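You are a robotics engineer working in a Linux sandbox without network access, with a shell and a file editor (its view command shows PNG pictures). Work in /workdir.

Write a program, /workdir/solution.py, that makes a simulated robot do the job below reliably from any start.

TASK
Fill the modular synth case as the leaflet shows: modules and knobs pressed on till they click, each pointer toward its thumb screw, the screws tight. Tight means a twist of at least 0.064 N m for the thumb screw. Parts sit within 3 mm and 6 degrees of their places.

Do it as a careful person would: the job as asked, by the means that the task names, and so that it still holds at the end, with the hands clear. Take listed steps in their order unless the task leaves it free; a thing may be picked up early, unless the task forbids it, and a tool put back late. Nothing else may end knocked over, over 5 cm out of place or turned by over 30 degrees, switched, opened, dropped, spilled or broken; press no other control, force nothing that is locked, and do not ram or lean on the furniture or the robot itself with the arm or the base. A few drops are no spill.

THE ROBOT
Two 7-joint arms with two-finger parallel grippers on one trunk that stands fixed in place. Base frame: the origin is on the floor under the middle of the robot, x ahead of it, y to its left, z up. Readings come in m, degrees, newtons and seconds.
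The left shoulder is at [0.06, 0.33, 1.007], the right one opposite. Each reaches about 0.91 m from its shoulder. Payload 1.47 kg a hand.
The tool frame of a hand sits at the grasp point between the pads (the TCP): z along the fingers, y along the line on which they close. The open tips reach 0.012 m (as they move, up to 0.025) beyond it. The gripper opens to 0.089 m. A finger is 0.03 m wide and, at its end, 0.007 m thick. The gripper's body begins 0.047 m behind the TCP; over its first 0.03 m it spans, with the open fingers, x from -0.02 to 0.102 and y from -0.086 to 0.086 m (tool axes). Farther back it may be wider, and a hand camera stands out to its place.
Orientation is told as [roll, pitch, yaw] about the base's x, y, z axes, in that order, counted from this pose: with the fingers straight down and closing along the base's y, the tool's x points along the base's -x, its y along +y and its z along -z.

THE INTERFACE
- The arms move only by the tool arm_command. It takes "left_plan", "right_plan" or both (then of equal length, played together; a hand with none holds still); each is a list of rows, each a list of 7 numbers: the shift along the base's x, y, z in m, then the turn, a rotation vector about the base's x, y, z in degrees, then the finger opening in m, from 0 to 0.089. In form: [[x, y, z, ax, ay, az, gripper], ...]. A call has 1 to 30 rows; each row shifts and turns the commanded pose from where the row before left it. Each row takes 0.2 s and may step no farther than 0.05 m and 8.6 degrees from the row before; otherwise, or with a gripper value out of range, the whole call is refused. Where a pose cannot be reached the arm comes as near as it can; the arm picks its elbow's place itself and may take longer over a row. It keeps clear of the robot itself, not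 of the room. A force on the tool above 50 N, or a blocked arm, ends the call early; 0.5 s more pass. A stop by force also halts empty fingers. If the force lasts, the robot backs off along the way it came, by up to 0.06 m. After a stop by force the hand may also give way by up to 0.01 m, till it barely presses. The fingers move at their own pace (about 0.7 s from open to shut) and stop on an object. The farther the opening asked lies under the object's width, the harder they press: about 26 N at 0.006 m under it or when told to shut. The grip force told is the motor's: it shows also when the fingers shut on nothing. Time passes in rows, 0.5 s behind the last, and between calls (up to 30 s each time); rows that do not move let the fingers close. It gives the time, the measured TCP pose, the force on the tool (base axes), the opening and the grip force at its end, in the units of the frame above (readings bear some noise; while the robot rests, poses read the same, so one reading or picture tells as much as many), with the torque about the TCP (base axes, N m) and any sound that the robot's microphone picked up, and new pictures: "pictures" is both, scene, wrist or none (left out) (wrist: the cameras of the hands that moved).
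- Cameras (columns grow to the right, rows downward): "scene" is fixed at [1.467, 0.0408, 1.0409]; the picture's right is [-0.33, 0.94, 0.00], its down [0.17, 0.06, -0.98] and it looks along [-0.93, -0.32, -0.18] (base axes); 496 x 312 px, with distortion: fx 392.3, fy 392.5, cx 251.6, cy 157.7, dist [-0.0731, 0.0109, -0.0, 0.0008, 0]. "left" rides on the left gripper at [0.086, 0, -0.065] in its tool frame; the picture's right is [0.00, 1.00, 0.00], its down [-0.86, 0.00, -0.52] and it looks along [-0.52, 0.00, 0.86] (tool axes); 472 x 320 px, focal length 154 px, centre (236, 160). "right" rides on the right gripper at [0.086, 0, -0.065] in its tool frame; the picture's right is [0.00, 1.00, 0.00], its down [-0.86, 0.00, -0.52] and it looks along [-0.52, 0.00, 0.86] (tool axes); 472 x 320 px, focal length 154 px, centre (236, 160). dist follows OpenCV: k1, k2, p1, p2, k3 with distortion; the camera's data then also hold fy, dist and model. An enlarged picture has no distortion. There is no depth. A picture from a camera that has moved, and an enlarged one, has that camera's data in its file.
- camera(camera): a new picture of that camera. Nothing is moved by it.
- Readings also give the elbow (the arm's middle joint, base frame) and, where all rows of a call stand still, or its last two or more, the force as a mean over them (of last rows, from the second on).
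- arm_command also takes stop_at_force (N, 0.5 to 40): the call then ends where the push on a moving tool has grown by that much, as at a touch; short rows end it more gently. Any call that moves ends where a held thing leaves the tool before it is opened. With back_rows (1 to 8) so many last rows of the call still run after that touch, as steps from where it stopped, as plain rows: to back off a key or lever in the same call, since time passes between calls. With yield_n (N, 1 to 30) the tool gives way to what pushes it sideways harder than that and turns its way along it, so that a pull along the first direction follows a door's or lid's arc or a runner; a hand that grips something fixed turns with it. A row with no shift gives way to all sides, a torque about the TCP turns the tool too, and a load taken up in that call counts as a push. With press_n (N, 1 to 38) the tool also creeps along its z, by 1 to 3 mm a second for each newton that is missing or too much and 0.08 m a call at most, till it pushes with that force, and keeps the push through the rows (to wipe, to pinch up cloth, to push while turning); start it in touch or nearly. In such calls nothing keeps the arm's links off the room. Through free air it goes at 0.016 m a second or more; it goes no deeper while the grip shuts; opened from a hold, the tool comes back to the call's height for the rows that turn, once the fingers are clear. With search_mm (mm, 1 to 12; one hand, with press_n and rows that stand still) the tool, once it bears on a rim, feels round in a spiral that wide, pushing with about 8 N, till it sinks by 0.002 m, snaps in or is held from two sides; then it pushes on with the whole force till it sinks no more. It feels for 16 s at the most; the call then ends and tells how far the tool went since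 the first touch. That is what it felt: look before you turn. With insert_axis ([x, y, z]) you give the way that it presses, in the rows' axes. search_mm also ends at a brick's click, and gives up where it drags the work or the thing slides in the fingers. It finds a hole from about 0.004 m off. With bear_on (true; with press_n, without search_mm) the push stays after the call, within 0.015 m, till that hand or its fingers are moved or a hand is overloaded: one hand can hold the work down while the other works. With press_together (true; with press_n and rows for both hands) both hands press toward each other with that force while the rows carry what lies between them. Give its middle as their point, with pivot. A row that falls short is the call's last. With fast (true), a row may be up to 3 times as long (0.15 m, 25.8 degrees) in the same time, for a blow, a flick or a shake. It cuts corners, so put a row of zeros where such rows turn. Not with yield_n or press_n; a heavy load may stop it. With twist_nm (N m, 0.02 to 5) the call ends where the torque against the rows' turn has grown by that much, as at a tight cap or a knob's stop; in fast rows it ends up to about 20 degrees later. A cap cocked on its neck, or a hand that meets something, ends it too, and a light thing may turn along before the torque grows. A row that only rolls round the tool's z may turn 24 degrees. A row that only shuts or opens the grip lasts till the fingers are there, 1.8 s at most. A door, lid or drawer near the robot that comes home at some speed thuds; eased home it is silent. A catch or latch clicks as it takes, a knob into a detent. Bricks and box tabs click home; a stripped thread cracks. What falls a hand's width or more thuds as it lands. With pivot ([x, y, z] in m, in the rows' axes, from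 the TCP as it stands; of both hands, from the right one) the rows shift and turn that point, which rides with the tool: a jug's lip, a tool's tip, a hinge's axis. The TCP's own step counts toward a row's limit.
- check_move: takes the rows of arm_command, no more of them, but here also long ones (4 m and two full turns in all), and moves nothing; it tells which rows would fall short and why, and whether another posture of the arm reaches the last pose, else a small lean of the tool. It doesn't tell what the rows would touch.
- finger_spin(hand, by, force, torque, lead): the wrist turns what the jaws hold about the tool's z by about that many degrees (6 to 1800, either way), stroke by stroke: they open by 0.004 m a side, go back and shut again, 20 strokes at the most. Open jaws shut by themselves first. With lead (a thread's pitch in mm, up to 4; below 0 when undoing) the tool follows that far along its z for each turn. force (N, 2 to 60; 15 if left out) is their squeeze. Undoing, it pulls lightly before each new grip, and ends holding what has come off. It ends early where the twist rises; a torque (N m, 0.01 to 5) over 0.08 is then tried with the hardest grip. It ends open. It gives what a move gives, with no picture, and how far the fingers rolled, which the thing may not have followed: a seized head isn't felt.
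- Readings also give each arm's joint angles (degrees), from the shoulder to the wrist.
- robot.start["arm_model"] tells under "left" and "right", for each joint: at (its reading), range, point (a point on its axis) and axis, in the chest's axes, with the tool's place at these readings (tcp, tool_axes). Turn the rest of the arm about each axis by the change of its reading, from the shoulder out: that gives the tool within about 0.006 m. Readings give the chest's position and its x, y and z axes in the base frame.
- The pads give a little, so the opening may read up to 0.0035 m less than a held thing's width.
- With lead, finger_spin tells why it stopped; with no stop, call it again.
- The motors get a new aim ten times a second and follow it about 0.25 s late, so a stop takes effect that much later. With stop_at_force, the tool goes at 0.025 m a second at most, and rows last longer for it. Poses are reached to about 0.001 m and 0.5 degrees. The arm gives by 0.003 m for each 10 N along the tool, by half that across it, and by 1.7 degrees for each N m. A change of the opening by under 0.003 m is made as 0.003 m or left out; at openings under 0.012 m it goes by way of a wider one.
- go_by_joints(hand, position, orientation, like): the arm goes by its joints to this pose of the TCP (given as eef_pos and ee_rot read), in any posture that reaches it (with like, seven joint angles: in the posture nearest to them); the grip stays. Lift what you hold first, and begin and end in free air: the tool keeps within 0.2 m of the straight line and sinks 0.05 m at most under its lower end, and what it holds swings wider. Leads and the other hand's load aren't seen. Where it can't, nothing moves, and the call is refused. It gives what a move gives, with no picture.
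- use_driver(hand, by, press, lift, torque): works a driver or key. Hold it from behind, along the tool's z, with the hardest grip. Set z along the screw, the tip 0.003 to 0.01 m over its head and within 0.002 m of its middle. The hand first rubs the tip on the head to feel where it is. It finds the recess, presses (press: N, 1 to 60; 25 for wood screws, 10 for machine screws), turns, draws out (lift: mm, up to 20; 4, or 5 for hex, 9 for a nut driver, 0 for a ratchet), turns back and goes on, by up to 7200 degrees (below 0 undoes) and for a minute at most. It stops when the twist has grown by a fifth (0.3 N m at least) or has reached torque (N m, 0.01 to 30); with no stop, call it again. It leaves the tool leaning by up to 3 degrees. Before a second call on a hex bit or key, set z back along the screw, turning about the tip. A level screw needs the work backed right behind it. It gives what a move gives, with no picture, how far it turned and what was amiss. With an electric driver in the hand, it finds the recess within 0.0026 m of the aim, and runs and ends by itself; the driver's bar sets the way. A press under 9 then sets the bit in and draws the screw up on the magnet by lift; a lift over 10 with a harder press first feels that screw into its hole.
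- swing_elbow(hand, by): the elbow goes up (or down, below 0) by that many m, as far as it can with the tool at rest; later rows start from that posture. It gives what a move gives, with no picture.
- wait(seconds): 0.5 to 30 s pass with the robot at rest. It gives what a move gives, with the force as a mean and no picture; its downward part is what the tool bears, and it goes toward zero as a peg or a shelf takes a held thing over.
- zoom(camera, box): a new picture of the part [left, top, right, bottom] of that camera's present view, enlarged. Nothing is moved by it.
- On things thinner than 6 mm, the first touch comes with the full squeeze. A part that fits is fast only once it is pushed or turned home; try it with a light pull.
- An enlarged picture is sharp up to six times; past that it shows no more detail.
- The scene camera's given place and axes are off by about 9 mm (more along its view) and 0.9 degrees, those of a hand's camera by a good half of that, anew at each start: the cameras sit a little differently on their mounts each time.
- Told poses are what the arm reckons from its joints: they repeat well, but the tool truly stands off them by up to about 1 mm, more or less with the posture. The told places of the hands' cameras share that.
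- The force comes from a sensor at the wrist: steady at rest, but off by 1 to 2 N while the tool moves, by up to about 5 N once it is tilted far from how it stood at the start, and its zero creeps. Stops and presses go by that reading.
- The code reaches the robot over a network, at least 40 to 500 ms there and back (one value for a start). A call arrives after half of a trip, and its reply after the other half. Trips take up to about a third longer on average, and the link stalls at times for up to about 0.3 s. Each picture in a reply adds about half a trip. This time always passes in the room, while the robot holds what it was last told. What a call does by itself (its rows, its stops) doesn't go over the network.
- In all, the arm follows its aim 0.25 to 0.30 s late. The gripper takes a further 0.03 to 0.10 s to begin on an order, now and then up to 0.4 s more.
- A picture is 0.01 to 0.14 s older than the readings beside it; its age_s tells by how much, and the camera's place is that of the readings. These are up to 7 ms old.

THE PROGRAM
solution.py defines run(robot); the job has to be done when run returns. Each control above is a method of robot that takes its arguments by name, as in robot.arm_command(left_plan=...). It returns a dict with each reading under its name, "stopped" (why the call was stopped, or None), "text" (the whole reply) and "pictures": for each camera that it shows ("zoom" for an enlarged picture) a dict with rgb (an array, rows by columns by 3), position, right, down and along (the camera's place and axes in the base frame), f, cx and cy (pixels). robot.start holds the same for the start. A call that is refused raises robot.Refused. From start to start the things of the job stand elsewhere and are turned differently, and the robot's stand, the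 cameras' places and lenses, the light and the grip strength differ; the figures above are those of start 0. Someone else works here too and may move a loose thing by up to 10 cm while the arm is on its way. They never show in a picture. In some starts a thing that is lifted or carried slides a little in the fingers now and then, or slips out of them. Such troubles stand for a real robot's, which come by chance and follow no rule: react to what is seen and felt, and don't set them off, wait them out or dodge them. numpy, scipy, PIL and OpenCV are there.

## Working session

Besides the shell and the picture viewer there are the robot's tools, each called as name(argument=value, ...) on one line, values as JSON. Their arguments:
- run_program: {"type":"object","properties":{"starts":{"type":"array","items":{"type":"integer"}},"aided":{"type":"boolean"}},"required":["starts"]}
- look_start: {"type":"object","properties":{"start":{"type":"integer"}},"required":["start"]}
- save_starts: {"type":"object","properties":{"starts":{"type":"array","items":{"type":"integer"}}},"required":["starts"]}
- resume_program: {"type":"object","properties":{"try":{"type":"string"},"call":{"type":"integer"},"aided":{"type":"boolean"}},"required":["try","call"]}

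Start 0 reads:
clock: 0.0
left_eef_pos: [0.4628, -0.01, 1.0738]
left_ee_rot: [0.0, 0.0, 0.0]
left_contact_force: [0.0, 0.0, 0.0]
left_torque: [0.0, 0.0, 0.0]
left_gripper_width: 0.0887
left_grip_force: 0.1
left_joint angles: [25.6, 10.1, 16.5, 87.5, -2.9, 82.8, -137.8]
left_elbow: [0.145, 0.273, 1.2872]
right_eef_pos: [0.3702, -0.4667, 1.0914]
right_ee_rot: [-0.1, 0.0, 0.0]
right_contact_force: [0.0, 0.0, 0.0]
right_torque: [0.0, 0.0, 0.0]
right_gripper_width: 0.0887
right_grip_force: 0.1
right_joint angles: [-62.6, -31.7, 28.2, 121.5, 14.4, 87.0, 141.1]
right_elbow: [0.0289, -0.2168, 1.2811]
chest position: [-0.0003, 0.0001, 1.007]
chest axes: [[1.0, -0.0002, 0.0], [0.0002, 1.0, 0.0], [0.0, 0.0, 1.0]]
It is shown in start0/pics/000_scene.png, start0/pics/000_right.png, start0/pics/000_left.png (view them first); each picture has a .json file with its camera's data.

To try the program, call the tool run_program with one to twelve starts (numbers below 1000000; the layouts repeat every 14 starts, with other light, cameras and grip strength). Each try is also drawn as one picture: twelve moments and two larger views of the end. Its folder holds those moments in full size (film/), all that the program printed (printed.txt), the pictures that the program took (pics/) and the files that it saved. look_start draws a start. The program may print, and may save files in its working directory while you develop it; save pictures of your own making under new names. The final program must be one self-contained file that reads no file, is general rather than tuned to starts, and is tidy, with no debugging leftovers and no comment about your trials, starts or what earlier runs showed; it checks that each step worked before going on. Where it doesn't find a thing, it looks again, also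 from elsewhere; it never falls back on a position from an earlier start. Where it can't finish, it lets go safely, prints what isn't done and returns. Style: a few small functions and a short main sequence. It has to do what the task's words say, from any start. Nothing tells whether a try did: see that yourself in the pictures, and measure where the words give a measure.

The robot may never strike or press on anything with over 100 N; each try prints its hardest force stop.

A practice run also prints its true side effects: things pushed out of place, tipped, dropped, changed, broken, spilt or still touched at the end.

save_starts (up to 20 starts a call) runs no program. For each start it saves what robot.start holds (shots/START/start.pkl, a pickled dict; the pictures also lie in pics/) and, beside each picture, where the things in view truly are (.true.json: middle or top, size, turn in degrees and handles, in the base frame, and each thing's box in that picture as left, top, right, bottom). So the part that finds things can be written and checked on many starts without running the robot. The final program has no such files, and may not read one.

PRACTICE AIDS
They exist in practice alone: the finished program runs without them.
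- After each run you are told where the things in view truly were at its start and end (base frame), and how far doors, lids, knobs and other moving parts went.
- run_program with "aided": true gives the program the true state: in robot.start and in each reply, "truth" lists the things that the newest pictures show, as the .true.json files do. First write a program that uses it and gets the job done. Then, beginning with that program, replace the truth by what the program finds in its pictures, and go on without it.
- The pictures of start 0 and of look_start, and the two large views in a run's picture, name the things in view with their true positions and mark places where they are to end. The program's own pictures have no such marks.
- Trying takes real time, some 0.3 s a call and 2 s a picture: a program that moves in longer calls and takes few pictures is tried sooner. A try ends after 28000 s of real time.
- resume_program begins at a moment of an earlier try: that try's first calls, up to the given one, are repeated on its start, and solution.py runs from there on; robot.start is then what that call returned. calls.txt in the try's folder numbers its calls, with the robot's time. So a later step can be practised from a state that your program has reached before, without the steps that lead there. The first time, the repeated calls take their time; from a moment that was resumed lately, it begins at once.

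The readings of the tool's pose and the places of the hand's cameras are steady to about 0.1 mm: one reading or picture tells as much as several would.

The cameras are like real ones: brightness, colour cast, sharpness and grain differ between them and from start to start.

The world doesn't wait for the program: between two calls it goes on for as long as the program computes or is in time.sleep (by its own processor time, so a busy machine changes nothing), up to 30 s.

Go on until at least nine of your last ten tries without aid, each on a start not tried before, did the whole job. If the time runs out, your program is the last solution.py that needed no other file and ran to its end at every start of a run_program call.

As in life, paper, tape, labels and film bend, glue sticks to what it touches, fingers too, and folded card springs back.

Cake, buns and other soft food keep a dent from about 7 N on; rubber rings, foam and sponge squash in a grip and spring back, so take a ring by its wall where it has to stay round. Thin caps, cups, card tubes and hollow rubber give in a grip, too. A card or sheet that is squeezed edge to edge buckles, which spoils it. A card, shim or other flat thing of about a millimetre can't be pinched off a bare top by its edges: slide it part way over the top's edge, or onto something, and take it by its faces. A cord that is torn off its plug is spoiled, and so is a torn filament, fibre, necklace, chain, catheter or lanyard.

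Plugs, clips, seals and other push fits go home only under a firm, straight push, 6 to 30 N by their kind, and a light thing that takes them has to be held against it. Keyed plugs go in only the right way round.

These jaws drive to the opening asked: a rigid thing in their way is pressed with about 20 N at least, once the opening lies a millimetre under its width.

```bash
cd /workdir; ls -laR . | head -50; cat start0/pics/*.json; nproc; free -g; python3 -V; pip list 2>/dev/null
```

```text
.:
total 16
drwxr-xr-x  4 agent agent 4096 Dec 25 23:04 .
drwxr-xr-x 22 root  root  4096 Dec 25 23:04 ..
drwxr-xr-x  2 agent agent 4096 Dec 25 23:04 pics
drwxr-xr-x  3 agent agent 4096 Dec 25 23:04 start0

./pics:
total 8
drwxr-xr-x 2 agent agent 4096 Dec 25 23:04 .
drwxr-xr-x 4 agent agent 4096 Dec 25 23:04 ..

./start0:
total 12
drwxr-xr-x 3 agent agent 4096 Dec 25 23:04 .
drwxr-xr-x 4 agent agent 4096 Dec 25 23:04 ..
drwxr-xr-x 2 agent agent 4096 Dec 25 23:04 pics

./start0/pics:
total 784
drwxr-xr-x 2 agent agent   4096 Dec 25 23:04 .
drwxr-xr-x 3 agent agent   4096 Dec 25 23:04 ..
-rw-r--r-- 1 agent agent    197 Jan  1  1970 000_left.json
-rw-r--r-- 1 agent agent 245037 Jan  1  1970 000_left.png
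-rw-r--r-- 1 agent agent    196 Jan  1  1970 000_right.json
-rw-r--r-- 1 agent agent 272185 Jan  1  1970 000_right.png
-rw-r--r-- 1 agent agent    272 Jan  1  1970 000_scene.json
-rw-r--r-- 1 agent agent 258518 Jan  1  1970 000_scene.png
{"position": [0.3768, -0.0103, 1.1386], "right": [-0.0016, 1.0, -0.0001], "down": [0.8556, 0.0014, 0.5176], "along": [0.5176, 0.0008, -0.8556], "f": 153.7, "cx": 236.0, "cy": 160.0, "age_s": 0.037}{"position": [0.2843, -0.4662, 1.157], "right": [-0.0021, 1.0, -0.0008], "down": [0.8557, 0.0022, 0.5176], "along": [0.5176, 0.0004, -0.8557], "f": 153.7, "cx": 236.0, "cy": 160.0, "age_s": 0.018}{"position": [1.467, 0.0408, 1.0409], "right": [-0.329, 0.9443, 0.0], "down": [0.1704, 0.0594, -0.9836], "along": [-0.9288, -0.3236, -0.1804], "f": 392.3, "cx": 251.6, "cy": 157.7, "fy": 392.5, "dist": [-0.0731, 0.0109, -0.0, 0.0008, 0], "model": "radial", "age_s": 0.071}2
               total        used        free      shared  buff/cache   available
Mem:               3           0           3           0           0           3
Swap:              0           0           0
Python 3.13.15
```

View /workdir/start0/pics/000_scene.png

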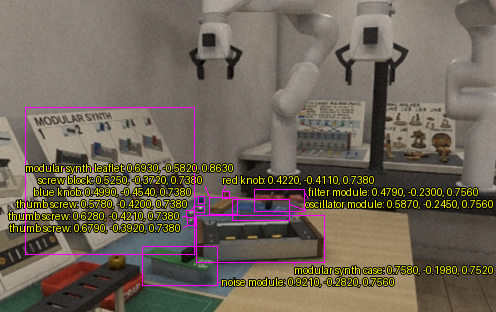

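View /workdir/start0/pics/000_right.png

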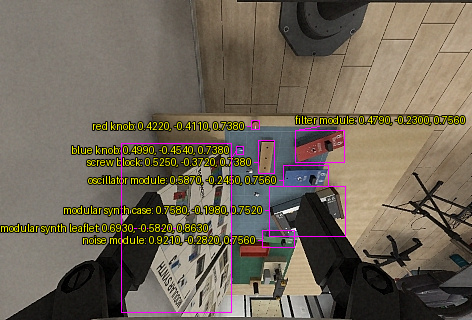

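View /workdir/start0/pics/000_left.png

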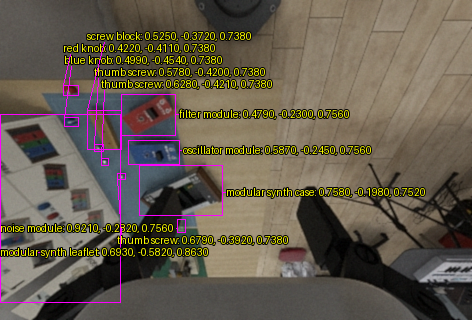

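save_starts(starts=[0,1,2,3,4,5,6,7,8,9,10,11,12,13])

```text
shots/0: start.pkl, pics/000_scene.true.json, pics/000_right.true.json, pics/000_left.true.json
shots/1: start.pkl, pics/000_scene.true.json, pics/000_right.true.json, pics/000_left.true.json
shots/2: start.pkl, pics/000_scene.true.json, pics/000_right.true.json, pics/000_left.true.json
shots/3: start.pkl, pics/000_scene.true.json, pics/000_right.true.json, pics/000_left.true.json
shots/4: start.pkl, pics/000_scene.true.json, pics/000_right.true.json, pics/000_left.true.json
shots/5: start.pkl, pics/000_scene.true.json, pics/000_right.true.json, pics/000_left.true.json
shots/6: start.pkl, pics/000_scene.true.json, pics/000_right.true.json, pics/000_left.true.json
shots/7: start.pkl, pics/000_scene.true.json, pics/000_right.true.json, pics/000_left.true.json
shots/8: start.pkl, pics/000_scene.true.json, pics/000_right.true.json, pics/000_left.true.json
shots/9: start.pkl, pics/000_scene.true.json, pics/000_right.true.json, pics/000_left.true.json
shots/10: start.pkl, pics/000_scene.true.json, pics/000_right.true.json, pics/000_left.true.json
shots/11: start.pkl, pics/000_scene.true.json, pics/000_right.true.json, pics/000_left.true.json
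shots/12: start.pkl, pics/000_scene.true.json, pics/000_right.true.json, pics/000_left.true.json
shots/13: start.pkl, pics/000_scene.true.json, pics/000_right.true.json, pics/000_left.true.json
```

```bash
cd /workdir; ls -R shots/0; cat shots/0/pics/*.true.json; python3 -c "
import pickle
d=pickle.load(open('shots/0/start.pkl','rb'))
for k,v in d.items():
    if k=='pictures':
        for c,p in v.items(): print(c,{a:(b if a!='rgb' else b.shape) for a,b in p.items()})
    else: print(k,v)
"; python3 -c "
import numpy,scipy,cv2,PIL;print(numpy.__version__,scipy.__version__,cv2.__version__,PIL.__version__)"; python3 -c "import matplotlib"; python3 -c "import torch"; which gcc g++ cc
```

```text
shots/0:
pics
start.pkl

shots/0/pics:
000_left.json
000_left.png
000_left.true.json
000_right.json
000_right.png
000_right.true.json
000_scene.json
000_scene.png
000_scene.true.json
{"time_s": 0.0, "things": [{"name": "modular synth case", "centre": [0.758, -0.198, 0.752], "size": [0.238, 0.138, 0.044], "yaw": -63.0, "tilt": 0, "foot_top_z": [0.73, 0.774], "box": [139, 165, 222, 215]}, {"name": "oscillator module", "centre": [0.587, -0.245, 0.756], "size": [0.06, 0.128, 0.052], "yaw": -178.0, "tilt": 0, "foot_top_z": [0.73, 0.782], "box": [128, 140, 179, 164]}, {"name": "noise module", "centre": [0.921, -0.282, 0.756], "size": [0.04, 0.128, 0.052], "yaw": 174.0, "tilt": 0, "foot_top_z": [0.73, 0.782], "box": [177, 219, 185, 232]}, {"name": "filter module", "centre": [0.479, -0.23, 0.756], "size": [0.05, 0.128, 0.052], "yaw": -155.0, "tilt": 0, "foot_top_z": [0.73, 0.782], "box": [121, 94, 175, 135]}, {"name": "thumb screw", "centre": [0.628, -0.421, 0.738], "size": [0.016, 0.016, 0.021], "yaw": -29.0, "tilt": 90, "foot_top_z": [0.73, 0.746], "box": [101, 158, 108, 165]}, {"name":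 "thumb screw", "centre": [0.679, -0.392, 0.738], "size": [0.016, 0.016, 0.021], "yaw": 66.0, "tilt": 90, "foot_top_z": [0.73, 0.746], "box": [117, 173, 125, 179]}, {"name": "thumb screw", "centre": [0.578, -0.42, 0.738], "size": [0.016, 0.016, 0.021], "yaw": 106.0, "tilt": 90, "foot_top_z": [0.73, 0.746], "box": [94, 144, 103, 151]}, {"name": "blue knob", "centre": [0.499, -0.454, 0.738], "size": [0.02, 0.02, 0.017], "yaw": 6.0, "tilt": 0, "foot_top_z": [0.73, 0.747], "box": [64, 117, 78, 126]}, {"name": "red knob", "centre": [0.422, -0.411, 0.738], "size": [0.02, 0.02, 0.017], "yaw": -91.0, "tilt": 0, "foot_top_z": [0.73, 0.747], "box": [63, 85, 78, 95]}, {"name": "screw block", "centre": [0.525, -0.372, 0.738], "size": [0.108, 0.036, 0.016], "yaw": 180.0, "tilt": 0, "foot_top_z": [0.73, 0.746], "box": [87, 110, 121, 149]}, {"name": "modular synth leaflet", "centre": [0.693, -0.582, 0.863], "size": [0.42, 0.193, 0.265], "yaw": -180.0, "tilt": 0, "foot_top_z": [0.73, 0.995], "box": [0, 114, 120, 302]}]}{"time_s": 0.0, "things": [{"name": "modular synth case", "centre": [0.758, -0.198, 0.752], "size": [0.238, 0.138, 0.044], "yaw": -63.0, "tilt": 0, "foot_top_z": [0.73, 0.774], "box": [269, 186, 345, 236]}, {"name": "oscillator module", "centre": [0.587, -0.245, 0.756], "size": [0.06, 0.128, 0.052], "yaw": -178.0, "tilt": 0, "foot_top_z": [0.73, 0.782], "box": [283, 165, 328, 186]}, {"name": "noise module", "centre": [0.921, -0.282, 0.756], "size": [0.04, 0.128, 0.052], "yaw": 174.0, "tilt": 0, "foot_top_z": [0.73, 0.782], "box": [262, 230, 294, 247]}, {"name": "filter module", "centre": [0.479, -0.23, 0.756], "size": [0.05, 0.128, 0.052], "yaw": -155.0, "tilt": 0, "foot_top_z": [0.73, 0.782], "box": [295, 130, 344, 162]}, {"name": "thumb screw", "centre": [0.628, -0.421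, 0.738], "size": [0.016, 0.016, 0.021], "yaw": -29.0, "tilt": 90, "foot_top_z": [0.73, 0.746]}, {"name": "thumb screw", "centre": [0.679, -0.392, 0.738], "size": [0.016, 0.016, 0.021], "yaw": 66.0, "tilt": 90, "foot_top_z": [0.73, 0.746]}, {"name": "thumb screw", "centre": [0.578, -0.42, 0.738], "size": [0.016, 0.016, 0.021], "yaw": 106.0, "tilt": 90, "foot_top_z": [0.73, 0.746]}, {"name": "blue knob", "centre": [0.499, -0.454, 0.738], "size": [0.02, 0.02, 0.017], "yaw": 6.0, "tilt": 0, "foot_top_z": [0.73, 0.747], "box": [236, 146, 243, 154]}, {"name": "red knob", "centre": [0.422, -0.411, 0.738], "size": [0.02, 0.02, 0.017], "yaw": -91.0, "tilt": 0, "foot_top_z": [0.73, 0.747], "box": [251, 120, 259, 129]}, {"name": "screw block", "centre": [0.525, -0.372, 0.738], "size": [0.108, 0.036, 0.016], "yaw": 180.0, "tilt": 0, "foot_top_z": [0.73, 0.746], "box": [258, 140, 274, 173]}, {"name": "modular synth leaflet", "centre": [0.693, -0.582, 0.863], "size": [0.42, 0.193, 0.265], "yaw": -180.0, "tilt": 0, "foot_top_z": [0.73, 0.995], "box": [121, 143, 231, 312]}]}{"time_s": 0.0, "things": [{"name": "modular synth case", "centre": [0.758, -0.198, 0.752], "size": [0.238, 0.138, 0.044], "yaw": -63.0, "tilt": 0, "foot_top_z": [0.73, 0.774], "box": [196, 215, 324, 262]}, {"name": "oscillator module", "centre": [0.587, -0.245, 0.756], "size": [0.06, 0.128, 0.052], "yaw": -178.0, "tilt": 0, "foot_top_z": [0.73, 0.782], "box": [232, 199, 289, 220]}, {"name": "noise module", "centre": [0.921, -0.282, 0.756], "size": [0.04, 0.128, 0.052], "yaw": 174.0, "tilt": 0, "foot_top_z": [0.73, 0.782], "box": [142, 246, 217, 285]}, {"name": "filter module", "centre": [0.479, -0.23, 0.756], "size": [0.05, 0.128, 0.052], "yaw": -155.0, "tilt": 0, "foot_top_z": [0.73, 0.782], "box": [254, 189, 304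, 211]}, {"name": "thumb screw", "centre": [0.628, -0.421, 0.738], "size": [0.016, 0.016, 0.021], "yaw": -29.0, "tilt": 90, "foot_top_z": [0.73, 0.746], "box": [186, 210, 194, 217]}, {"name": "thumb screw", "centre": [0.679, -0.392, 0.738], "size": [0.016, 0.016, 0.021], "yaw": 66.0, "tilt": 90, "foot_top_z": [0.73, 0.746], "box": [187, 217, 195, 225]}, {"name": "thumb screw", "centre": [0.578, -0.42, 0.738], "size": [0.016, 0.016, 0.021], "yaw": 106.0, "tilt": 90, "foot_top_z": [0.73, 0.746], "box": [194, 206, 204, 212]}, {"name": "blue knob", "centre": [0.499, -0.454, 0.738], "size": [0.02, 0.02, 0.017], "yaw": 6.0, "tilt": 0, "foot_top_z": [0.73, 0.747], "box": [198, 196, 204, 203]}, {"name": "red knob", "centre": [0.422, -0.411, 0.738], "size": [0.02, 0.02, 0.017], "yaw": -91.0, "tilt": 0, "foot_top_z": [0.73, 0.747], "box": [222, 191, 229, 198]}, {"name": "screw block", "centre": [0.525, -0.372, 0.738], "size": [0.108, 0.036, 0.016], "yaw": 180.0, "tilt": 0, "foot_top_z": [0.73, 0.746], "box": [209, 197, 237, 214]}, {"name": "modular synth leaflet", "centre": [0.693, -0.582, 0.863], "size": [0.42, 0.193, 0.265], "yaw": -180.0, "tilt": 0, "foot_top_z": [0.73, 0.995], "box": [25, 107, 194, 254]}]}stopped None
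text clock: 0.0
left_eef_pos: [0.4628, -0.01, 1.0738]
left_ee_rot: [0.0, 0.0, 0.0]
left_contact_force: [0.0, 0.0, 0.0]
left_torque: [0.0, 0.0, 0.0]
left_gripper_width: 0.0887
left_grip_force: 0.1
left_joint angles: [25.6, 10.1, 16.5, 87.5, -2.9, 82.8, -137.8]
left_elbow: [0.145, 0.273, 1.2872]
right_eef_pos: [0.3702, -0.4667, 1.0914]
right_ee_rot: [-0.1, 0.0, 0.0]
right_contact_force: [0.0, 0.0, 0.0]
right_torque: [0.0, 0.0, 0.0]
right_gripper_width: 0.0887
right_grip_force: 0.1
right_joint angles: [-62.6, -31.7, 28.2, 121.5, 14.4, 87.0, 141.1]
right_elbow: [0.0289, -0.2168, 1.2811]
chest position: [-0.0003, 0.0001, 1.007]
chest axes: [[1.0, -0.0002, 0.0], [0.0002, 1.0, 0.0], [0.0, 0.0, 1.0]]
clock 0.0
left_eef_pos [0.4628, -0.01, 1.0738]
left_ee_rot [0.0, 0.0, 0.0]
left_contact_force [0.0, 0.0, 0.0]
left_torque [0.0, 0.0, 0.0]
left_gripper_width 0.0887
left_grip_force 0.1
left_joint angles [25.6, 10.1, 16.5, 87.5, -2.9, 82.8, -137.8]
left_elbow [0.145, 0.273, 1.2872]
right_eef_pos [0.3702, -0.4667, 1.0914]
right_ee_rot [-0.1, 0.0, 0.0]
right_contact_force [0.0, 0.0, 0.0]
right_torque [0.0, 0.0, 0.0]
right_gripper_width 0.0887
right_grip_force 0.1
right_joint angles [-62.6, -31.7, 28.2, 121.5, 14.4, 87.0, 141.1]
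right_elbow [0.0289, -0.2168, 1.2811]
chest position [-0.0003, 0.0001, 1.007]
chest axes [[1.0, -0.0002, 0.0], [0.0002, 1.0, 0.0], [0.0, 0.0, 1.0]]
scene {'position': array([1.467 , 0.0408, 1.0409]), 'right': array([-0.329 ,  0.9443,  0.    ]), 'down': array([ 0.1704,  0.0594, -0.9836]), 'along': array([-0.9288, -0.3236, -0.1804]), 'f': 392.3, 'cx': 251.6, 'cy': 157.7, 'fy': 392.5, 'dist': array([-0.0731,  0.0109, -0.    ,  0.0008,  0.    ]), 'model': 'radial', 'age_s': 0.071, 'rgb': (312, 496, 3)}
right {'position': array([ 0.2843, -0.4662,  1.157 ]), 'right': array([-2.1e-03,  1.0e+00, -8.0e-04]), 'down': array([0.8557, 0.0022, 0.5176]), 'along': array([ 5.176e-01,  4.000e-04, -8.557e-01]), 'f': 153.7, 'cx': 236.0, 'cy': 160.0, 'age_s': 0.018, 'rgb': (320, 472, 3)}
left {'position': array([ 0.3768, -0.0103,  1.1386]), 'right': array([-1.6e-03,  1.0e+00, -1.0e-04]), 'down': array([0.8556, 0.0014, 0.5176]), 'along': array([ 5.176e-01,  8.000e-04, -8.556e-01]), 'f': 153.7, 'cx': 236.0, 'cy': 160.0, 'age_s': 0.037, 'rgb': (320, 472, 3)}
arm_model {'left': {'at': [25.57, 10.12, 16.47, 87.47, -2.88, 82.83, -137.82], 'range': [[-175.0, 175.0], [-116.0, 118.0], [-175.0, 175.0], [-3.0, 181.0], [-175.0, 175.0], [-95.0, 178.0], [-175.0, 175.0]], 'point': [[0.06, 0.33, 0.0], [0.06, 0.33, 0.0], [0.1065, 0.3078, 0.2884], [0.1447, 0.273, 0.2796], [0.4064, 0.0413, 0.3136], [0.4064, 0.0413, 0.3136], [0.4628, -0.0097, 0.2166]], 'axis': [[0.0, 0.0, -1.0], [0.4316, 0.9021, 0.0], [-0.1585, 0.0758, -0.9844], [0.6656, 0.7446, -0.0498], [-0.7356, 0.6658, 0.1249], [0.6711, 0.7414, 0.0], [0.0, 0.0, 1.0]], 'slides': [False, False, False, False, False, False, False], 'tcp': [0.4628, -0.0097, 0.0668], 'tool_axes': [[-1.0, -0.0005, 0.0], [-0.0005, 1.0, 0.0], [0.0, 0.0, -1.0]]}, 'right': {'at': [-62.61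, -31.68, 28.21, 121.53, 14.36, 87.05, 141.15], 'range': [[-175.0, 175.0], [-116.0, 118.0], [-175.0, 175.0], [-3.0, 181.0], [-175.0, 175.0], [-95.0, 178.0], [-175.0, 175.0]], 'point': [[0.06, -0.33, 0.0], [0.06, -0.33, 0.0], [-0.0108, -0.1934, 0.2493], [0.0294, -0.2169, 0.2736], [0.3109, -0.4187, 0.3313], [0.3109, -0.4187, 0.3313], [0.3702, -0.4664, 0.2344]], 'axis': [[0.0, 0.0, 1.0], [0.8879, 0.4601, 0.0], [-0.2416, 0.4663, 0.851], [0.5973, 0.7626, -0.2483], [0.7782, -0.626, -0.0505], [0.6267, 0.7792, -0.0005], [0.0004, -0.001, -1.0]], 'slides': [False, False, False, False, False, False, False], 'tcp': [0.3702, -0.4665, 0.0846], 'tool_axes': [[-1.0, -0.0007, -0.0004], [-0.0007, 1.0, -0.001], [0.0004, -0.001, -1.0]]}}
2.3.5 1.16.1 4.12.0 12.3.0Traceback (most recent call last):
  File "<string>", line 1, in <module>
    import matplotlib
ModuleNotFoundError: No module named 'matplotlib'
Traceback (most recent call last):
  File "<string>", line 1, in <module>
    import torch
ModuleNotFoundError: No module named 'torch'
which: no gcc in (/usr/local/sbin:/usr/local/bin:/usr/sbin:/usr/bin:/sbin:/bin)
which: no g++ in (/usr/local/sbin:/usr/local/bin:/usr/sbin:/usr/bin:/sbin:/bin)
which: no cc in (/usr/local/sbin:/usr/local/bin:/usr/sbin:/usr/bin:/sbin:/bin)
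```

```bash
cd /workdir; cat > lst.py <<'E'
import json,pickle,sys
for s in range(14):
    seen={}
    for c in ['scene','left','right']:
        for t in json.load(open(f'shots/{s}/pics/000_{c}.true.json'))['things']:
            seen[(t['name'],tuple(t['centre']))]=t
    d=pickle.load(open(f'shots/{s}/start.pkl','rb'))
    print('==',s,d['left_eef_pos'],d['right_eef_pos'],d['chest position'],d['pictures']['scene']['position'],d['pictures']['scene']['along'],d['pictures']['scene']['f'],d['pictures']['left']['f'],d['pictures']['left']['rgb'].shape)
    for k,t in seen.items(): print('   ',t['name'],t['centre'],t['size'],t['yaw'],t['tilt'],t['foot_top_z'])
E
python3 lst.py
python3 -c "
from PIL import Image
for k in range(2):
  W=Image.new('RGB',(1440,320*7))
  for i in range(7):
    s=k*7+i
    x=0
    for c in ['scene','left','right']:
        im=Image.open(f'shots/{s}/pics/000_{c}.png');W.paste(im,(x,320*i));x+=480
  W.save(f'pics/all{k}.png')
"
```

```text
== 0 [0.4628, -0.01, 1.0738] [0.3702, -0.4667, 1.0914] [-0.0003, 0.0001, 1.007] [1.467  0.0408 1.0409] [-0.9288 -0.3236 -0.1804] 392.3 153.7 (320, 472, 3)
    modular synth case [0.758, -0.198, 0.752] [0.238, 0.138, 0.044] -63.0 0 [0.73, 0.774]
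    oscillator module [0.587, -0.245, 0.756] [0.06, 0.128, 0.052] -178.0 0 [0.73, 0.782]
    noise module [0.921, -0.282, 0.756] [0.04, 0.128, 0.052] 174.0 0 [0.73, 0.782]
    filter module [0.479, -0.23, 0.756] [0.05, 0.128, 0.052] -155.0 0 [0.73, 0.782]
    thumb screw [0.628, -0.421, 0.738] [0.016, 0.016, 0.021] -29.0 90 [0.73, 0.746]
    thumb screw [0.679, -0.392, 0.738] [0.016, 0.016, 0.021] 66.0 90 [0.73, 0.746]
    thumb screw [0.578, -0.42, 0.738] [0.016, 0.016, 0.021] 106.0 90 [0.73, 0.746]
    blue knob [0.499, -0.454, 0.738] [0.02, 0.02, 0.017] 6.0 0 [0.73, 0.747]
    red knob [0.422, -0.411, 0.738] [0.02, 0.02, 0.017] -91.0 0 [0.73, 0.747]
    screw block [0.525, -0.372, 0.738] [0.108, 0.036, 0.016] 180.0 0 [0.73, 0.746]
    modular synth leaflet [0.693, -0.582, 0.863] [0.42, 0.193, 0.265] -180.0 0 [0.73, 0.995]
== 1 [0.4619, 0.0212, 1.0759] [0.4623, -0.461, 0.9904] [0.0, -0.0, 1.0071] [0.8236 0.0823 1.7528] [-0.2314 -0.2872 -0.9295] 341.5 153.7 (320, 472, 3)
    modular synth case [0.744, -0.173, 0.752] [0.238, 0.138, 0.044] -169.0 0 [0.73, 0.774]
    oscillator module [0.559, -0.117, 0.756] [0.06, 0.128, 0.052] -179.0 0 [0.73, 0.782]
    noise module [0.93, -0.301, 0.756] [0.04, 0.128, 0.052] -180.0 0 [0.73, 0.782]
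    filter module [0.486, -0.121, 0.756] [0.05, 0.128, 0.052] -180.0 0 [0.73, 0.782]
    thumb screw [0.475, -0.331, 0.738] [0.016, 0.016, 0.021] 64.0 90 [0.73, 0.746]
    thumb screw [0.589, -0.328, 0.738] [0.016, 0.016, 0.021] -140.0 90 [0.73, 0.746]
    thumb screw [0.528, -0.02, 0.738] [0.016, 0.016, 0.021] -18.0 90 [0.73, 0.746]
    blue knob [0.772, -0.345, 0.738] [0.02, 0.02, 0.017] -62.0 0 [0.73, 0.747]
    red knob [0.708, -0.346, 0.738] [0.02, 0.02, 0.017] 49.0 0 [0.73, 0.747]
    modular synth leaflet [0.69, -0.484, 0.863] [0.42, 0.193, 0.265] 180.0 0 [0.73, 0.995]
    screw block [0.525, -0.272, 0.738] [0.108, 0.036, 0.016] 180.0 0 [0.73, 0.746]
== 2 [0.4605, 0.0436, 0.9852] [0.4515, -0.3035, 1.0264] [-0.0, 0.0, 1.007] [0.4907 0.1259 1.6629] [ 0.1853 -0.2492 -0.9505] 301.1 153.7 (320, 472, 3)
    modular synth case [0.776, -0.121, 0.752] [0.238, 0.138, 0.044] -180.0 0 [0.73, 0.774]
    oscillator module [0.617, 0.033, 0.756] [0.06, 0.128, 0.052] -167.0 0 [0.73, 0.782]
    noise module [0.74, -0.263, 0.75] [0.04, 0.128, 0.052] 90.0 85 [0.728, 0.771]
    filter module [0.502, 0.093, 0.756] [0.05, 0.128, 0.052] -146.0 0 [0.73, 0.782]
    thumb screw [0.502, -0.28, 0.738] [0.016, 0.016, 0.021] 21.0 90 [0.73, 0.746]
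    thumb screw [0.606, -0.133, 0.738] [0.016, 0.016, 0.021] -29.0 90 [0.73, 0.746]
    thumb screw [0.44, -0.231, 0.738] [0.016, 0.016, 0.021] 97.0 90 [0.73, 0.746]
    blue knob [0.608, -0.268, 0.738] [0.02, 0.02, 0.017] 128.0 0 [0.73, 0.747]
    red knob [0.57, -0.082, 0.738] [0.02, 0.02, 0.017] 95.0 0 [0.73, 0.747]
    screw block [0.525, -0.222, 0.738] [0.108, 0.036, 0.016] 180.0 0 [0.73, 0.746]
    modular synth leaflet [0.708, -0.43, 0.863] [0.42, 0.193, 0.265] 179.0 0 [0.73, 0.995]
== 3 [0.3904, 0.0322, 1.091] [0.4528, -0.4529, 0.9869] [0.0002, -0.0001, 1.0069] [0.415  0.0794 1.6419] [ 0.3234 -0.2692 -0.9072] 356.6 153.7 (320, 472, 3)
    modular synth case [0.741, -0.107, 0.752] [0.238, 0.138, 0.044] 2.0 0 [0.73, 0.774]
    oscillator module [0.569, -0.068, 0.756] [0.06, 0.128, 0.052] -177.0 0 [0.73, 0.782]
    noise module [0.71, -0.235, 0.75] [0.04, 0.128, 0.052] 87.0 85 [0.728, 0.771]
    filter module [0.489, -0.065, 0.756] [0.05, 0.128, 0.052] -176.0 0 [0.73, 0.782]
    thumb screw [0.832, -0.312, 0.738] [0.016, 0.016, 0.021] -153.0 90 [0.73, 0.746]
    thumb screw [0.56, -0.341, 0.738] [0.016, 0.016, 0.021] -165.0 90 [0.73, 0.746]
    thumb screw [0.471, -0.328, 0.738] [0.016, 0.016, 0.021] -176.0 90 [0.73, 0.746]
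    blue knob [0.441, -0.37, 0.738] [0.02, 0.02, 0.017] 97.0 0 [0.73, 0.747]
    red knob [0.722, -0.298, 0.738] [0.02, 0.02, 0.017] 63.0 0 [0.73, 0.747]
    modular synth leaflet [0.69, -0.484, 0.863] [0.42, 0.193, 0.265] 180.0 0 [0.73, 0.995]
    screw block [0.525, -0.272, 0.738] [0.108, 0.036, 0.016] 180.0 0 [0.73, 0.746]
== 4 [0.3902, 0.0326, 1.0508] [0.3783, -0.2666, 1.0829] [0.0001, -0.0001, 1.0071] [0.5219 0.1077 1.6914] [ 0.1581 -0.2754 -0.9482] 392.3 153.7 (320, 472, 3)
    modular synth case [0.701, -0.111, 0.752] [0.238, 0.138, 0.044] -88.0 0 [0.73, 0.774]
    oscillator module [0.571, -0.017, 0.756] [0.06, 0.128, 0.052] -7.0 0 [0.73, 0.782]
    noise module [0.87, -0.128, 0.75] [0.04, 0.128, 0.052] -143.0 85 [0.728, 0.771]
    filter module [0.455, -0.067, 0.756] [0.05, 0.128, 0.052] -179.0 0 [0.73, 0.782]
    thumb screw [0.416, -0.309, 0.738] [0.016, 0.016, 0.021] 3.0 90 [0.73, 0.746]
    thumb screw [0.444, -0.227, 0.738] [0.016, 0.016, 0.021] 63.0 90 [0.73, 0.746]
    thumb screw [0.594, -0.159, 0.738] [0.016, 0.016, 0.021] -13.0 90 [0.73, 0.746]
    blue knob [0.555, -0.234, 0.738] [0.02, 0.02, 0.017] -62.0 0 [0.73, 0.747]
    red knob [0.601, -0.246, 0.738] [0.02, 0.02, 0.017] -94.0 0 [0.73, 0.747]
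    screw block [0.525, -0.172, 0.738] [0.108, 0.036, 0.016] 180.0 0 [0.73, 0.746]
    modular synth leaflet [0.69, -0.384, 0.863] [0.42, 0.193, 0.265] 180.0 0 [0.73, 0.995]
== 5 [0.4622, 0.0252, 1.0692] [0.4618, -0.4572, 0.9993] [0.0001, 0.0, 1.0071] [ 0.4701 -0.0155  1.6765] [ 0.2695 -0.2156 -0.9385] 347.5 153.7 (320, 472, 3)
    modular synth case [0.702, -0.209, 0.752] [0.238, 0.138, 0.044] -97.0 0 [0.73, 0.774]
    oscillator module [0.558, -0.258, 0.756] [0.06, 0.128, 0.052] 178.0 0 [0.73, 0.782]
    noise module [0.906, -0.16, 0.75] [0.04, 0.128, 0.052] 165.0 85 [0.728, 0.771]
    filter module [0.457, -0.199, 0.756] [0.05, 0.128, 0.052] -157.0 0 [0.73, 0.782]
    thumb screw [0.438, -0.4, 0.738] [0.016, 0.016, 0.021] 27.0 90 [0.73, 0.746]
    thumb screw [0.47, -0.304, 0.738] [0.016, 0.016, 0.021] -146.0 90 [0.73, 0.746]
    thumb screw [0.729, -0.389, 0.738] [0.016, 0.016, 0.021] 85.0 90 [0.73, 0.746]
    blue knob [0.49, -0.42, 0.738] [0.02, 0.02, 0.017] 94.0 0 [0.73, 0.747]
    red knob [0.573, -0.455, 0.738] [0.02, 0.02, 0.017] 151.0 0 [0.73, 0.747]
    screw block [0.525, -0.372, 0.738] [0.108, 0.036, 0.016] 180.0 0 [0.73, 0.746]
    modular synth leaflet [0.69, -0.584, 0.863] [0.42, 0.193, 0.265] 180.0 0 [0.73, 0.995]
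== 6 [0.3854, 0.0712, 1.082] [0.4521, -0.4048, 1.0436] [0.0, -0.0001, 1.007] [0.7042 0.0935 1.7096] [ 0.0036 -0.2315 -0.9728] 336.6 153.7 (320, 472, 3)
    modular synth case [0.748, -0.199, 0.752] [0.238, 0.138, 0.044] -168.0 0 [0.73, 0.774]
    oscillator module [0.553, -0.169, 0.756] [0.06, 0.128, 0.052] 177.0 0 [0.73, 0.782]
    noise module [0.929, -0.27, 0.756] [0.04, 0.128, 0.052] 180.0 0 [0.73, 0.782]
    filter module [0.491, 0.006, 0.756] [0.05, 0.128, 0.052] 157.0 0 [0.73, 0.782]
    thumb screw [0.532, -0.348, 0.738] [0.016, 0.016, 0.021] -129.0 90 [0.73, 0.746]
    thumb screw [0.578, -0.328, 0.738] [0.016, 0.016, 0.021] 161.0 90 [0.73, 0.746]
    thumb screw [0.718, -0.077, 0.738] [0.016, 0.016, 0.021] -29.0 90 [0.73, 0.746]
    blue knob [0.703, -0.348, 0.738] [0.02, 0.02, 0.017] -123.0 0 [0.73, 0.747]
    red knob [0.419, -0.259, 0.738] [0.02, 0.02, 0.017] 69.0 0 [0.73, 0.747]
    modular synth leaflet [0.69, -0.484, 0.863] [0.42, 0.193, 0.265] 180.0 0 [0.73, 0.995]
    screw block [0.525, -0.272, 0.738] [0.108, 0.036, 0.016] 180.0 0 [0.73, 0.746]
== 7 [0.4555, 0.0842, 1.0457] [0.406, -0.3054, 1.0588] [-0.0001, -0.0, 1.0071] [0.5559 0.1307 1.6774] [ 0.1573 -0.3075 -0.9384] 342.6 153.7 (320, 472, 3)
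    modular synth case [0.77, -0.239, 0.752] [0.238, 0.138, 0.044] -92.0 0 [0.73, 0.774]
    oscillator module [0.568, -0.139, 0.756] [0.06, 0.128, 0.052] 3.0 0 [0.73, 0.782]
    noise module [0.906, -0.2, 0.75] [0.04, 0.128, 0.052] -7.0 85 [0.728, 0.771]
    filter module [0.471, -0.165, 0.756] [0.05, 0.128, 0.052] 165.0 0 [0.73, 0.782]
    thumb screw [0.478, -0.323, 0.738] [0.016, 0.016, 0.021] 15.0 90 [0.73, 0.746]
    thumb screw [0.631, -0.186, 0.738] [0.016, 0.016, 0.021] 101.0 90 [0.73, 0.746]
    thumb screw [0.69, -0.072, 0.738] [0.016, 0.016, 0.021] 136.0 90 [0.73, 0.746]
    blue knob [0.521, -0.347, 0.738] [0.02, 0.02, 0.017] 7.0 0 [0.73, 0.747]
    red knob [0.665, -0.142, 0.738] [0.02, 0.02, 0.017] -16.0 0 [0.73, 0.747]
    screw block [0.525, -0.272, 0.738] [0.108, 0.036, 0.016] 180.0 0 [0.73, 0.746]
    modular synth leaflet [0.69, -0.484, 0.863] [0.42, 0.193, 0.265] 180.0 0 [0.73, 0.995]
== 8 [0.4501, 0.1104, 1.0069] [0.3889, -0.3351, 1.0913] [0.0, -0.0, 1.007] [0.3929 0.0356 1.7418] [ 0.3388 -0.1284 -0.9321] 379.0 153.7 (320, 472, 3)
    modular synth case [0.726, -0.079, 0.752] [0.238, 0.138, 0.044] 77.0 0 [0.73, 0.774]
    oscillator module [0.583, -0.073, 0.756] [0.06, 0.128, 0.052] 176.0 0 [0.73, 0.782]
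    noise module [0.87, -0.296, 0.75] [0.04, 0.128, 0.052] 112.0 85 [0.728, 0.771]
    filter module [0.458, -0.156, 0.756] [0.05, 0.128, 0.052] 170.0 0 [0.73, 0.782]
    thumb screw [0.556, 0.036, 0.738] [0.016, 0.016, 0.021] 178.0 90 [0.73, 0.746]
    thumb screw [0.632, -0.282, 0.738] [0.016, 0.016, 0.021] -8.0 90 [0.73, 0.746]
    thumb screw [0.761, -0.349, 0.738] [0.016, 0.016, 0.021] -48.0 90 [0.73, 0.746]
    blue knob [0.726, -0.268, 0.738] [0.02, 0.02, 0.017] 171.0 0 [0.73, 0.747]
    red knob [0.626, -0.339, 0.738] [0.02, 0.02, 0.017] 124.0 0 [0.73, 0.747]
    screw block [0.525, -0.272, 0.738] [0.108, 0.036, 0.016] 180.0 0 [0.73, 0.746]
    modular synth leaflet [0.7, -0.484, 0.863] [0.42, 0.193, 0.265] 180.0 0 [0.73, 0.995]
== 9 [0.4622, -0.0201, 1.0652] [0.4279, -0.4195, 0.9987] [-0.0, -0.0, 1.007] [ 0.6869 -0.0652  1.686 ] [ 0.0826 -0.2458 -0.9658] 392.3 153.7 (320, 472, 3)
    modular synth case [0.738, -0.287, 0.752] [0.238, 0.138, 0.044] 180.0 0 [0.73, 0.774]
    oscillator module [0.566, -0.255, 0.756] [0.06, 0.128, 0.052] -180.0 0 [0.73, 0.782]
    noise module [0.919, -0.25, 0.75] [0.04, 0.128, 0.052] 6.0 85 [0.728, 0.771]
    filter module [0.493, -0.234, 0.756] [0.05, 0.128, 0.052] -179.0 0 [0.73, 0.782]
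    thumb screw [0.731, -0.411, 0.738] [0.016, 0.016, 0.021] 6.0 90 [0.73, 0.746]
    thumb screw [0.664, -0.411, 0.738] [0.016, 0.016, 0.021] -109.0 90 [0.73, 0.746]
    thumb screw [0.536, -0.44, 0.738] [0.016, 0.016, 0.021] -113.0 90 [0.73, 0.746]
    blue knob [0.614, -0.442, 0.738] [0.02, 0.02, 0.017] 61.0 0 [0.73, 0.747]
    red knob [0.698, -0.061, 0.738] [0.02, 0.02, 0.017] -40.0 0 [0.73, 0.747]
    screw block [0.525, -0.372, 0.738] [0.108, 0.036, 0.016] 180.0 0 [0.73, 0.746]
    modular synth leaflet [0.688, -0.578, 0.863] [0.42, 0.193, 0.265] 178.0 0 [0.73, 0.995]
== 10 [0.4614, 0.0406, 1.0142] [0.389, -0.4643, 1.0076] [0.0, -0.0001, 1.007] [0.7027 0.0669 1.6953] [-0.0308 -0.3327 -0.9425] 329.4 153.7 (320, 472, 3)
    modular synth case [0.748, -0.183, 0.752] [0.238, 0.138, 0.044] -74.0 0 [0.73, 0.774]
    oscillator module [0.575, -0.165, 0.756] [0.06, 0.128, 0.052] -164.0 0 [0.73, 0.782]
    noise module [0.911, -0.333, 0.756] [0.04, 0.128, 0.052] -170.0 0 [0.73, 0.782]
    filter module [0.48, -0.261, 0.756] [0.05, 0.128, 0.052] 175.0 0 [0.73, 0.782]
    thumb screw [0.784, -0.342, 0.738] [0.016, 0.016, 0.021] -92.0 90 [0.73, 0.746]
    thumb screw [0.486, -0.443, 0.738] [0.016, 0.016, 0.021] 58.0 90 [0.73, 0.746]
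    thumb screw [0.416, -0.295, 0.738] [0.016, 0.016, 0.021] 70.0 90 [0.73, 0.746]
    blue knob [0.436, -0.161, 0.738] [0.02, 0.02, 0.017] -79.0 0 [0.73, 0.747]
    red knob [0.682, -0.382, 0.738] [0.02, 0.02, 0.017] 86.0 0 [0.73, 0.747]
    screw block [0.525, -0.372, 0.738] [0.108, 0.036, 0.016] 180.0 0 [0.73, 0.746]
    modular synth leaflet [0.69, -0.584, 0.863] [0.42, 0.193, 0.265] 180.0 0 [0.73, 0.995]
== 11 [0.4627, 0.0037, 1.0879] [0.436, -0.4862, 1.0088] [0.0001, 0.0001, 1.0068] [1.1686 0.0034 1.524 ] [-0.5959 -0.2787 -0.7532] 351.4 153.7 (320, 472, 3)
    modular synth case [0.687, -0.316, 0.752] [0.238, 0.138, 0.044] 88.0 0 [0.73, 0.774]
    oscillator module [0.671, -0.089, 0.756] [0.06, 0.128, 0.052] -177.0 0 [0.73, 0.782]
    noise module [0.882, -0.22, 0.75] [0.04, 0.128, 0.052] 51.0 85 [0.728, 0.771]
    filter module [0.545, -0.163, 0.756] [0.05, 0.128, 0.052] -179.0 0 [0.73, 0.782]
    thumb screw [0.432, -0.412, 0.738] [0.016, 0.016, 0.021] 162.0 90 [0.73, 0.746]
    thumb screw [0.498, -0.425, 0.738] [0.016, 0.016, 0.021] 116.0 90 [0.73, 0.746]
    thumb screw [0.552, -0.31, 0.738] [0.016, 0.016, 0.021] -13.0 90 [0.73, 0.746]
    blue knob [0.545, -0.431, 0.738] [0.02, 0.02, 0.017] -17.0 0 [0.73, 0.747]
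    red knob [0.545, -0.272, 0.738] [0.02, 0.02, 0.017] 171.0 0 [0.73, 0.747]
    screw block [0.525, -0.372, 0.738] [0.108, 0.036, 0.016] 180.0 0 [0.73, 0.746]
    modular synth leaflet [0.704, -0.57, 0.863] [0.42, 0.193, 0.265] 178.0 0 [0.73, 0.995]
== 12 [0.4394, 0.1453, 1.0291] [0.3905, -0.2485, 1.0605] [0.0001, -0.0001, 1.0069] [0.7901 0.2912 2.044 ] [-0.1063 -0.2826 -0.9533] 392.3 153.7 (320, 472, 3)
    modular synth case [0.806, -0.001, 0.752] [0.238, 0.138, 0.044] -16.0 0 [0.73, 0.774]
    oscillator module [0.61, 0.059, 0.756] [0.06, 0.128, 0.052] -5.0 0 [0.73, 0.782]
    noise module [0.758, -0.179, 0.75] [0.04, 0.128, 0.052] -84.0 85 [0.728, 0.771]
    filter module [0.492, 0.068, 0.756] [0.05, 0.128, 0.052] -27.0 0 [0.73, 0.782]
    thumb screw [0.619, -0.159, 0.738] [0.016, 0.016, 0.021] -10.0 90 [0.73, 0.746]
    thumb screw [0.567, -0.109, 0.738] [0.016, 0.016, 0.021] 11.0 90 [0.73, 0.746]
    thumb screw [0.633, -0.228, 0.738] [0.016, 0.016, 0.021] -41.0 90 [0.73, 0.746]
    blue knob [0.431, -0.086, 0.738] [0.02, 0.02, 0.017] 108.0 0 [0.73, 0.747]
    red knob [0.623, -0.094, 0.738] [0.02, 0.02, 0.017] -123.0 0 [0.73, 0.747]
    screw block [0.525, -0.172, 0.738] [0.108, 0.036, 0.016] 180.0 0 [0.73, 0.746]
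    modular synth leaflet [0.69, -0.384, 0.863] [0.42, 0.193, 0.265] 180.0 0 [0.73, 0.995]
== 13 [0.3887, 0.0461, 1.0745] [0.4426, -0.3395, 0.9907] [0.0001, -0.0001, 1.007] [0.6829 0.1794 1.7441] [-0.0486 -0.2766 -0.9598] 332.8 153.7 (320, 472, 3)
    modular synth case [0.754, -0.237, 0.752] [0.238, 0.138, 0.044] 5.0 0 [0.73, 0.774]
    oscillator module [0.585, -0.052, 0.756] [0.06, 0.128, 0.052] -159.0 0 [0.73, 0.782]
    noise module [0.928, -0.292, 0.756] [0.04, 0.128, 0.052] 168.0 0 [0.73, 0.782]
    filter module [0.463, -0.048, 0.756] [0.05, 0.128, 0.052] 172.0 0 [0.73, 0.782]
    thumb screw [0.589, -0.324, 0.738] [0.016, 0.016, 0.021] -157.0 90 [0.73, 0.746]
    thumb screw [0.483, -0.346, 0.738] [0.016, 0.016, 0.021] -39.0 90 [0.73, 0.746]
    thumb screw [0.702, -0.03, 0.738] [0.016, 0.016, 0.021] 175.0 90 [0.73, 0.746]
    blue knob [0.734, -0.345, 0.738] [0.02, 0.02, 0.017] -174.0 0 [0.73, 0.747]
    red knob [0.425, -0.405, 0.738] [0.02, 0.02, 0.017] 32.0 0 [0.73, 0.747]
    screw block [0.525, -0.272, 0.738] [0.108, 0.036, 0.016] 180.0 0 [0.73, 0.746]
    modular synth leaflet [0.692, -0.475, 0.863] [0.42, 0.193, 0.265] -180.0 0 [0.73, 0.995]
```

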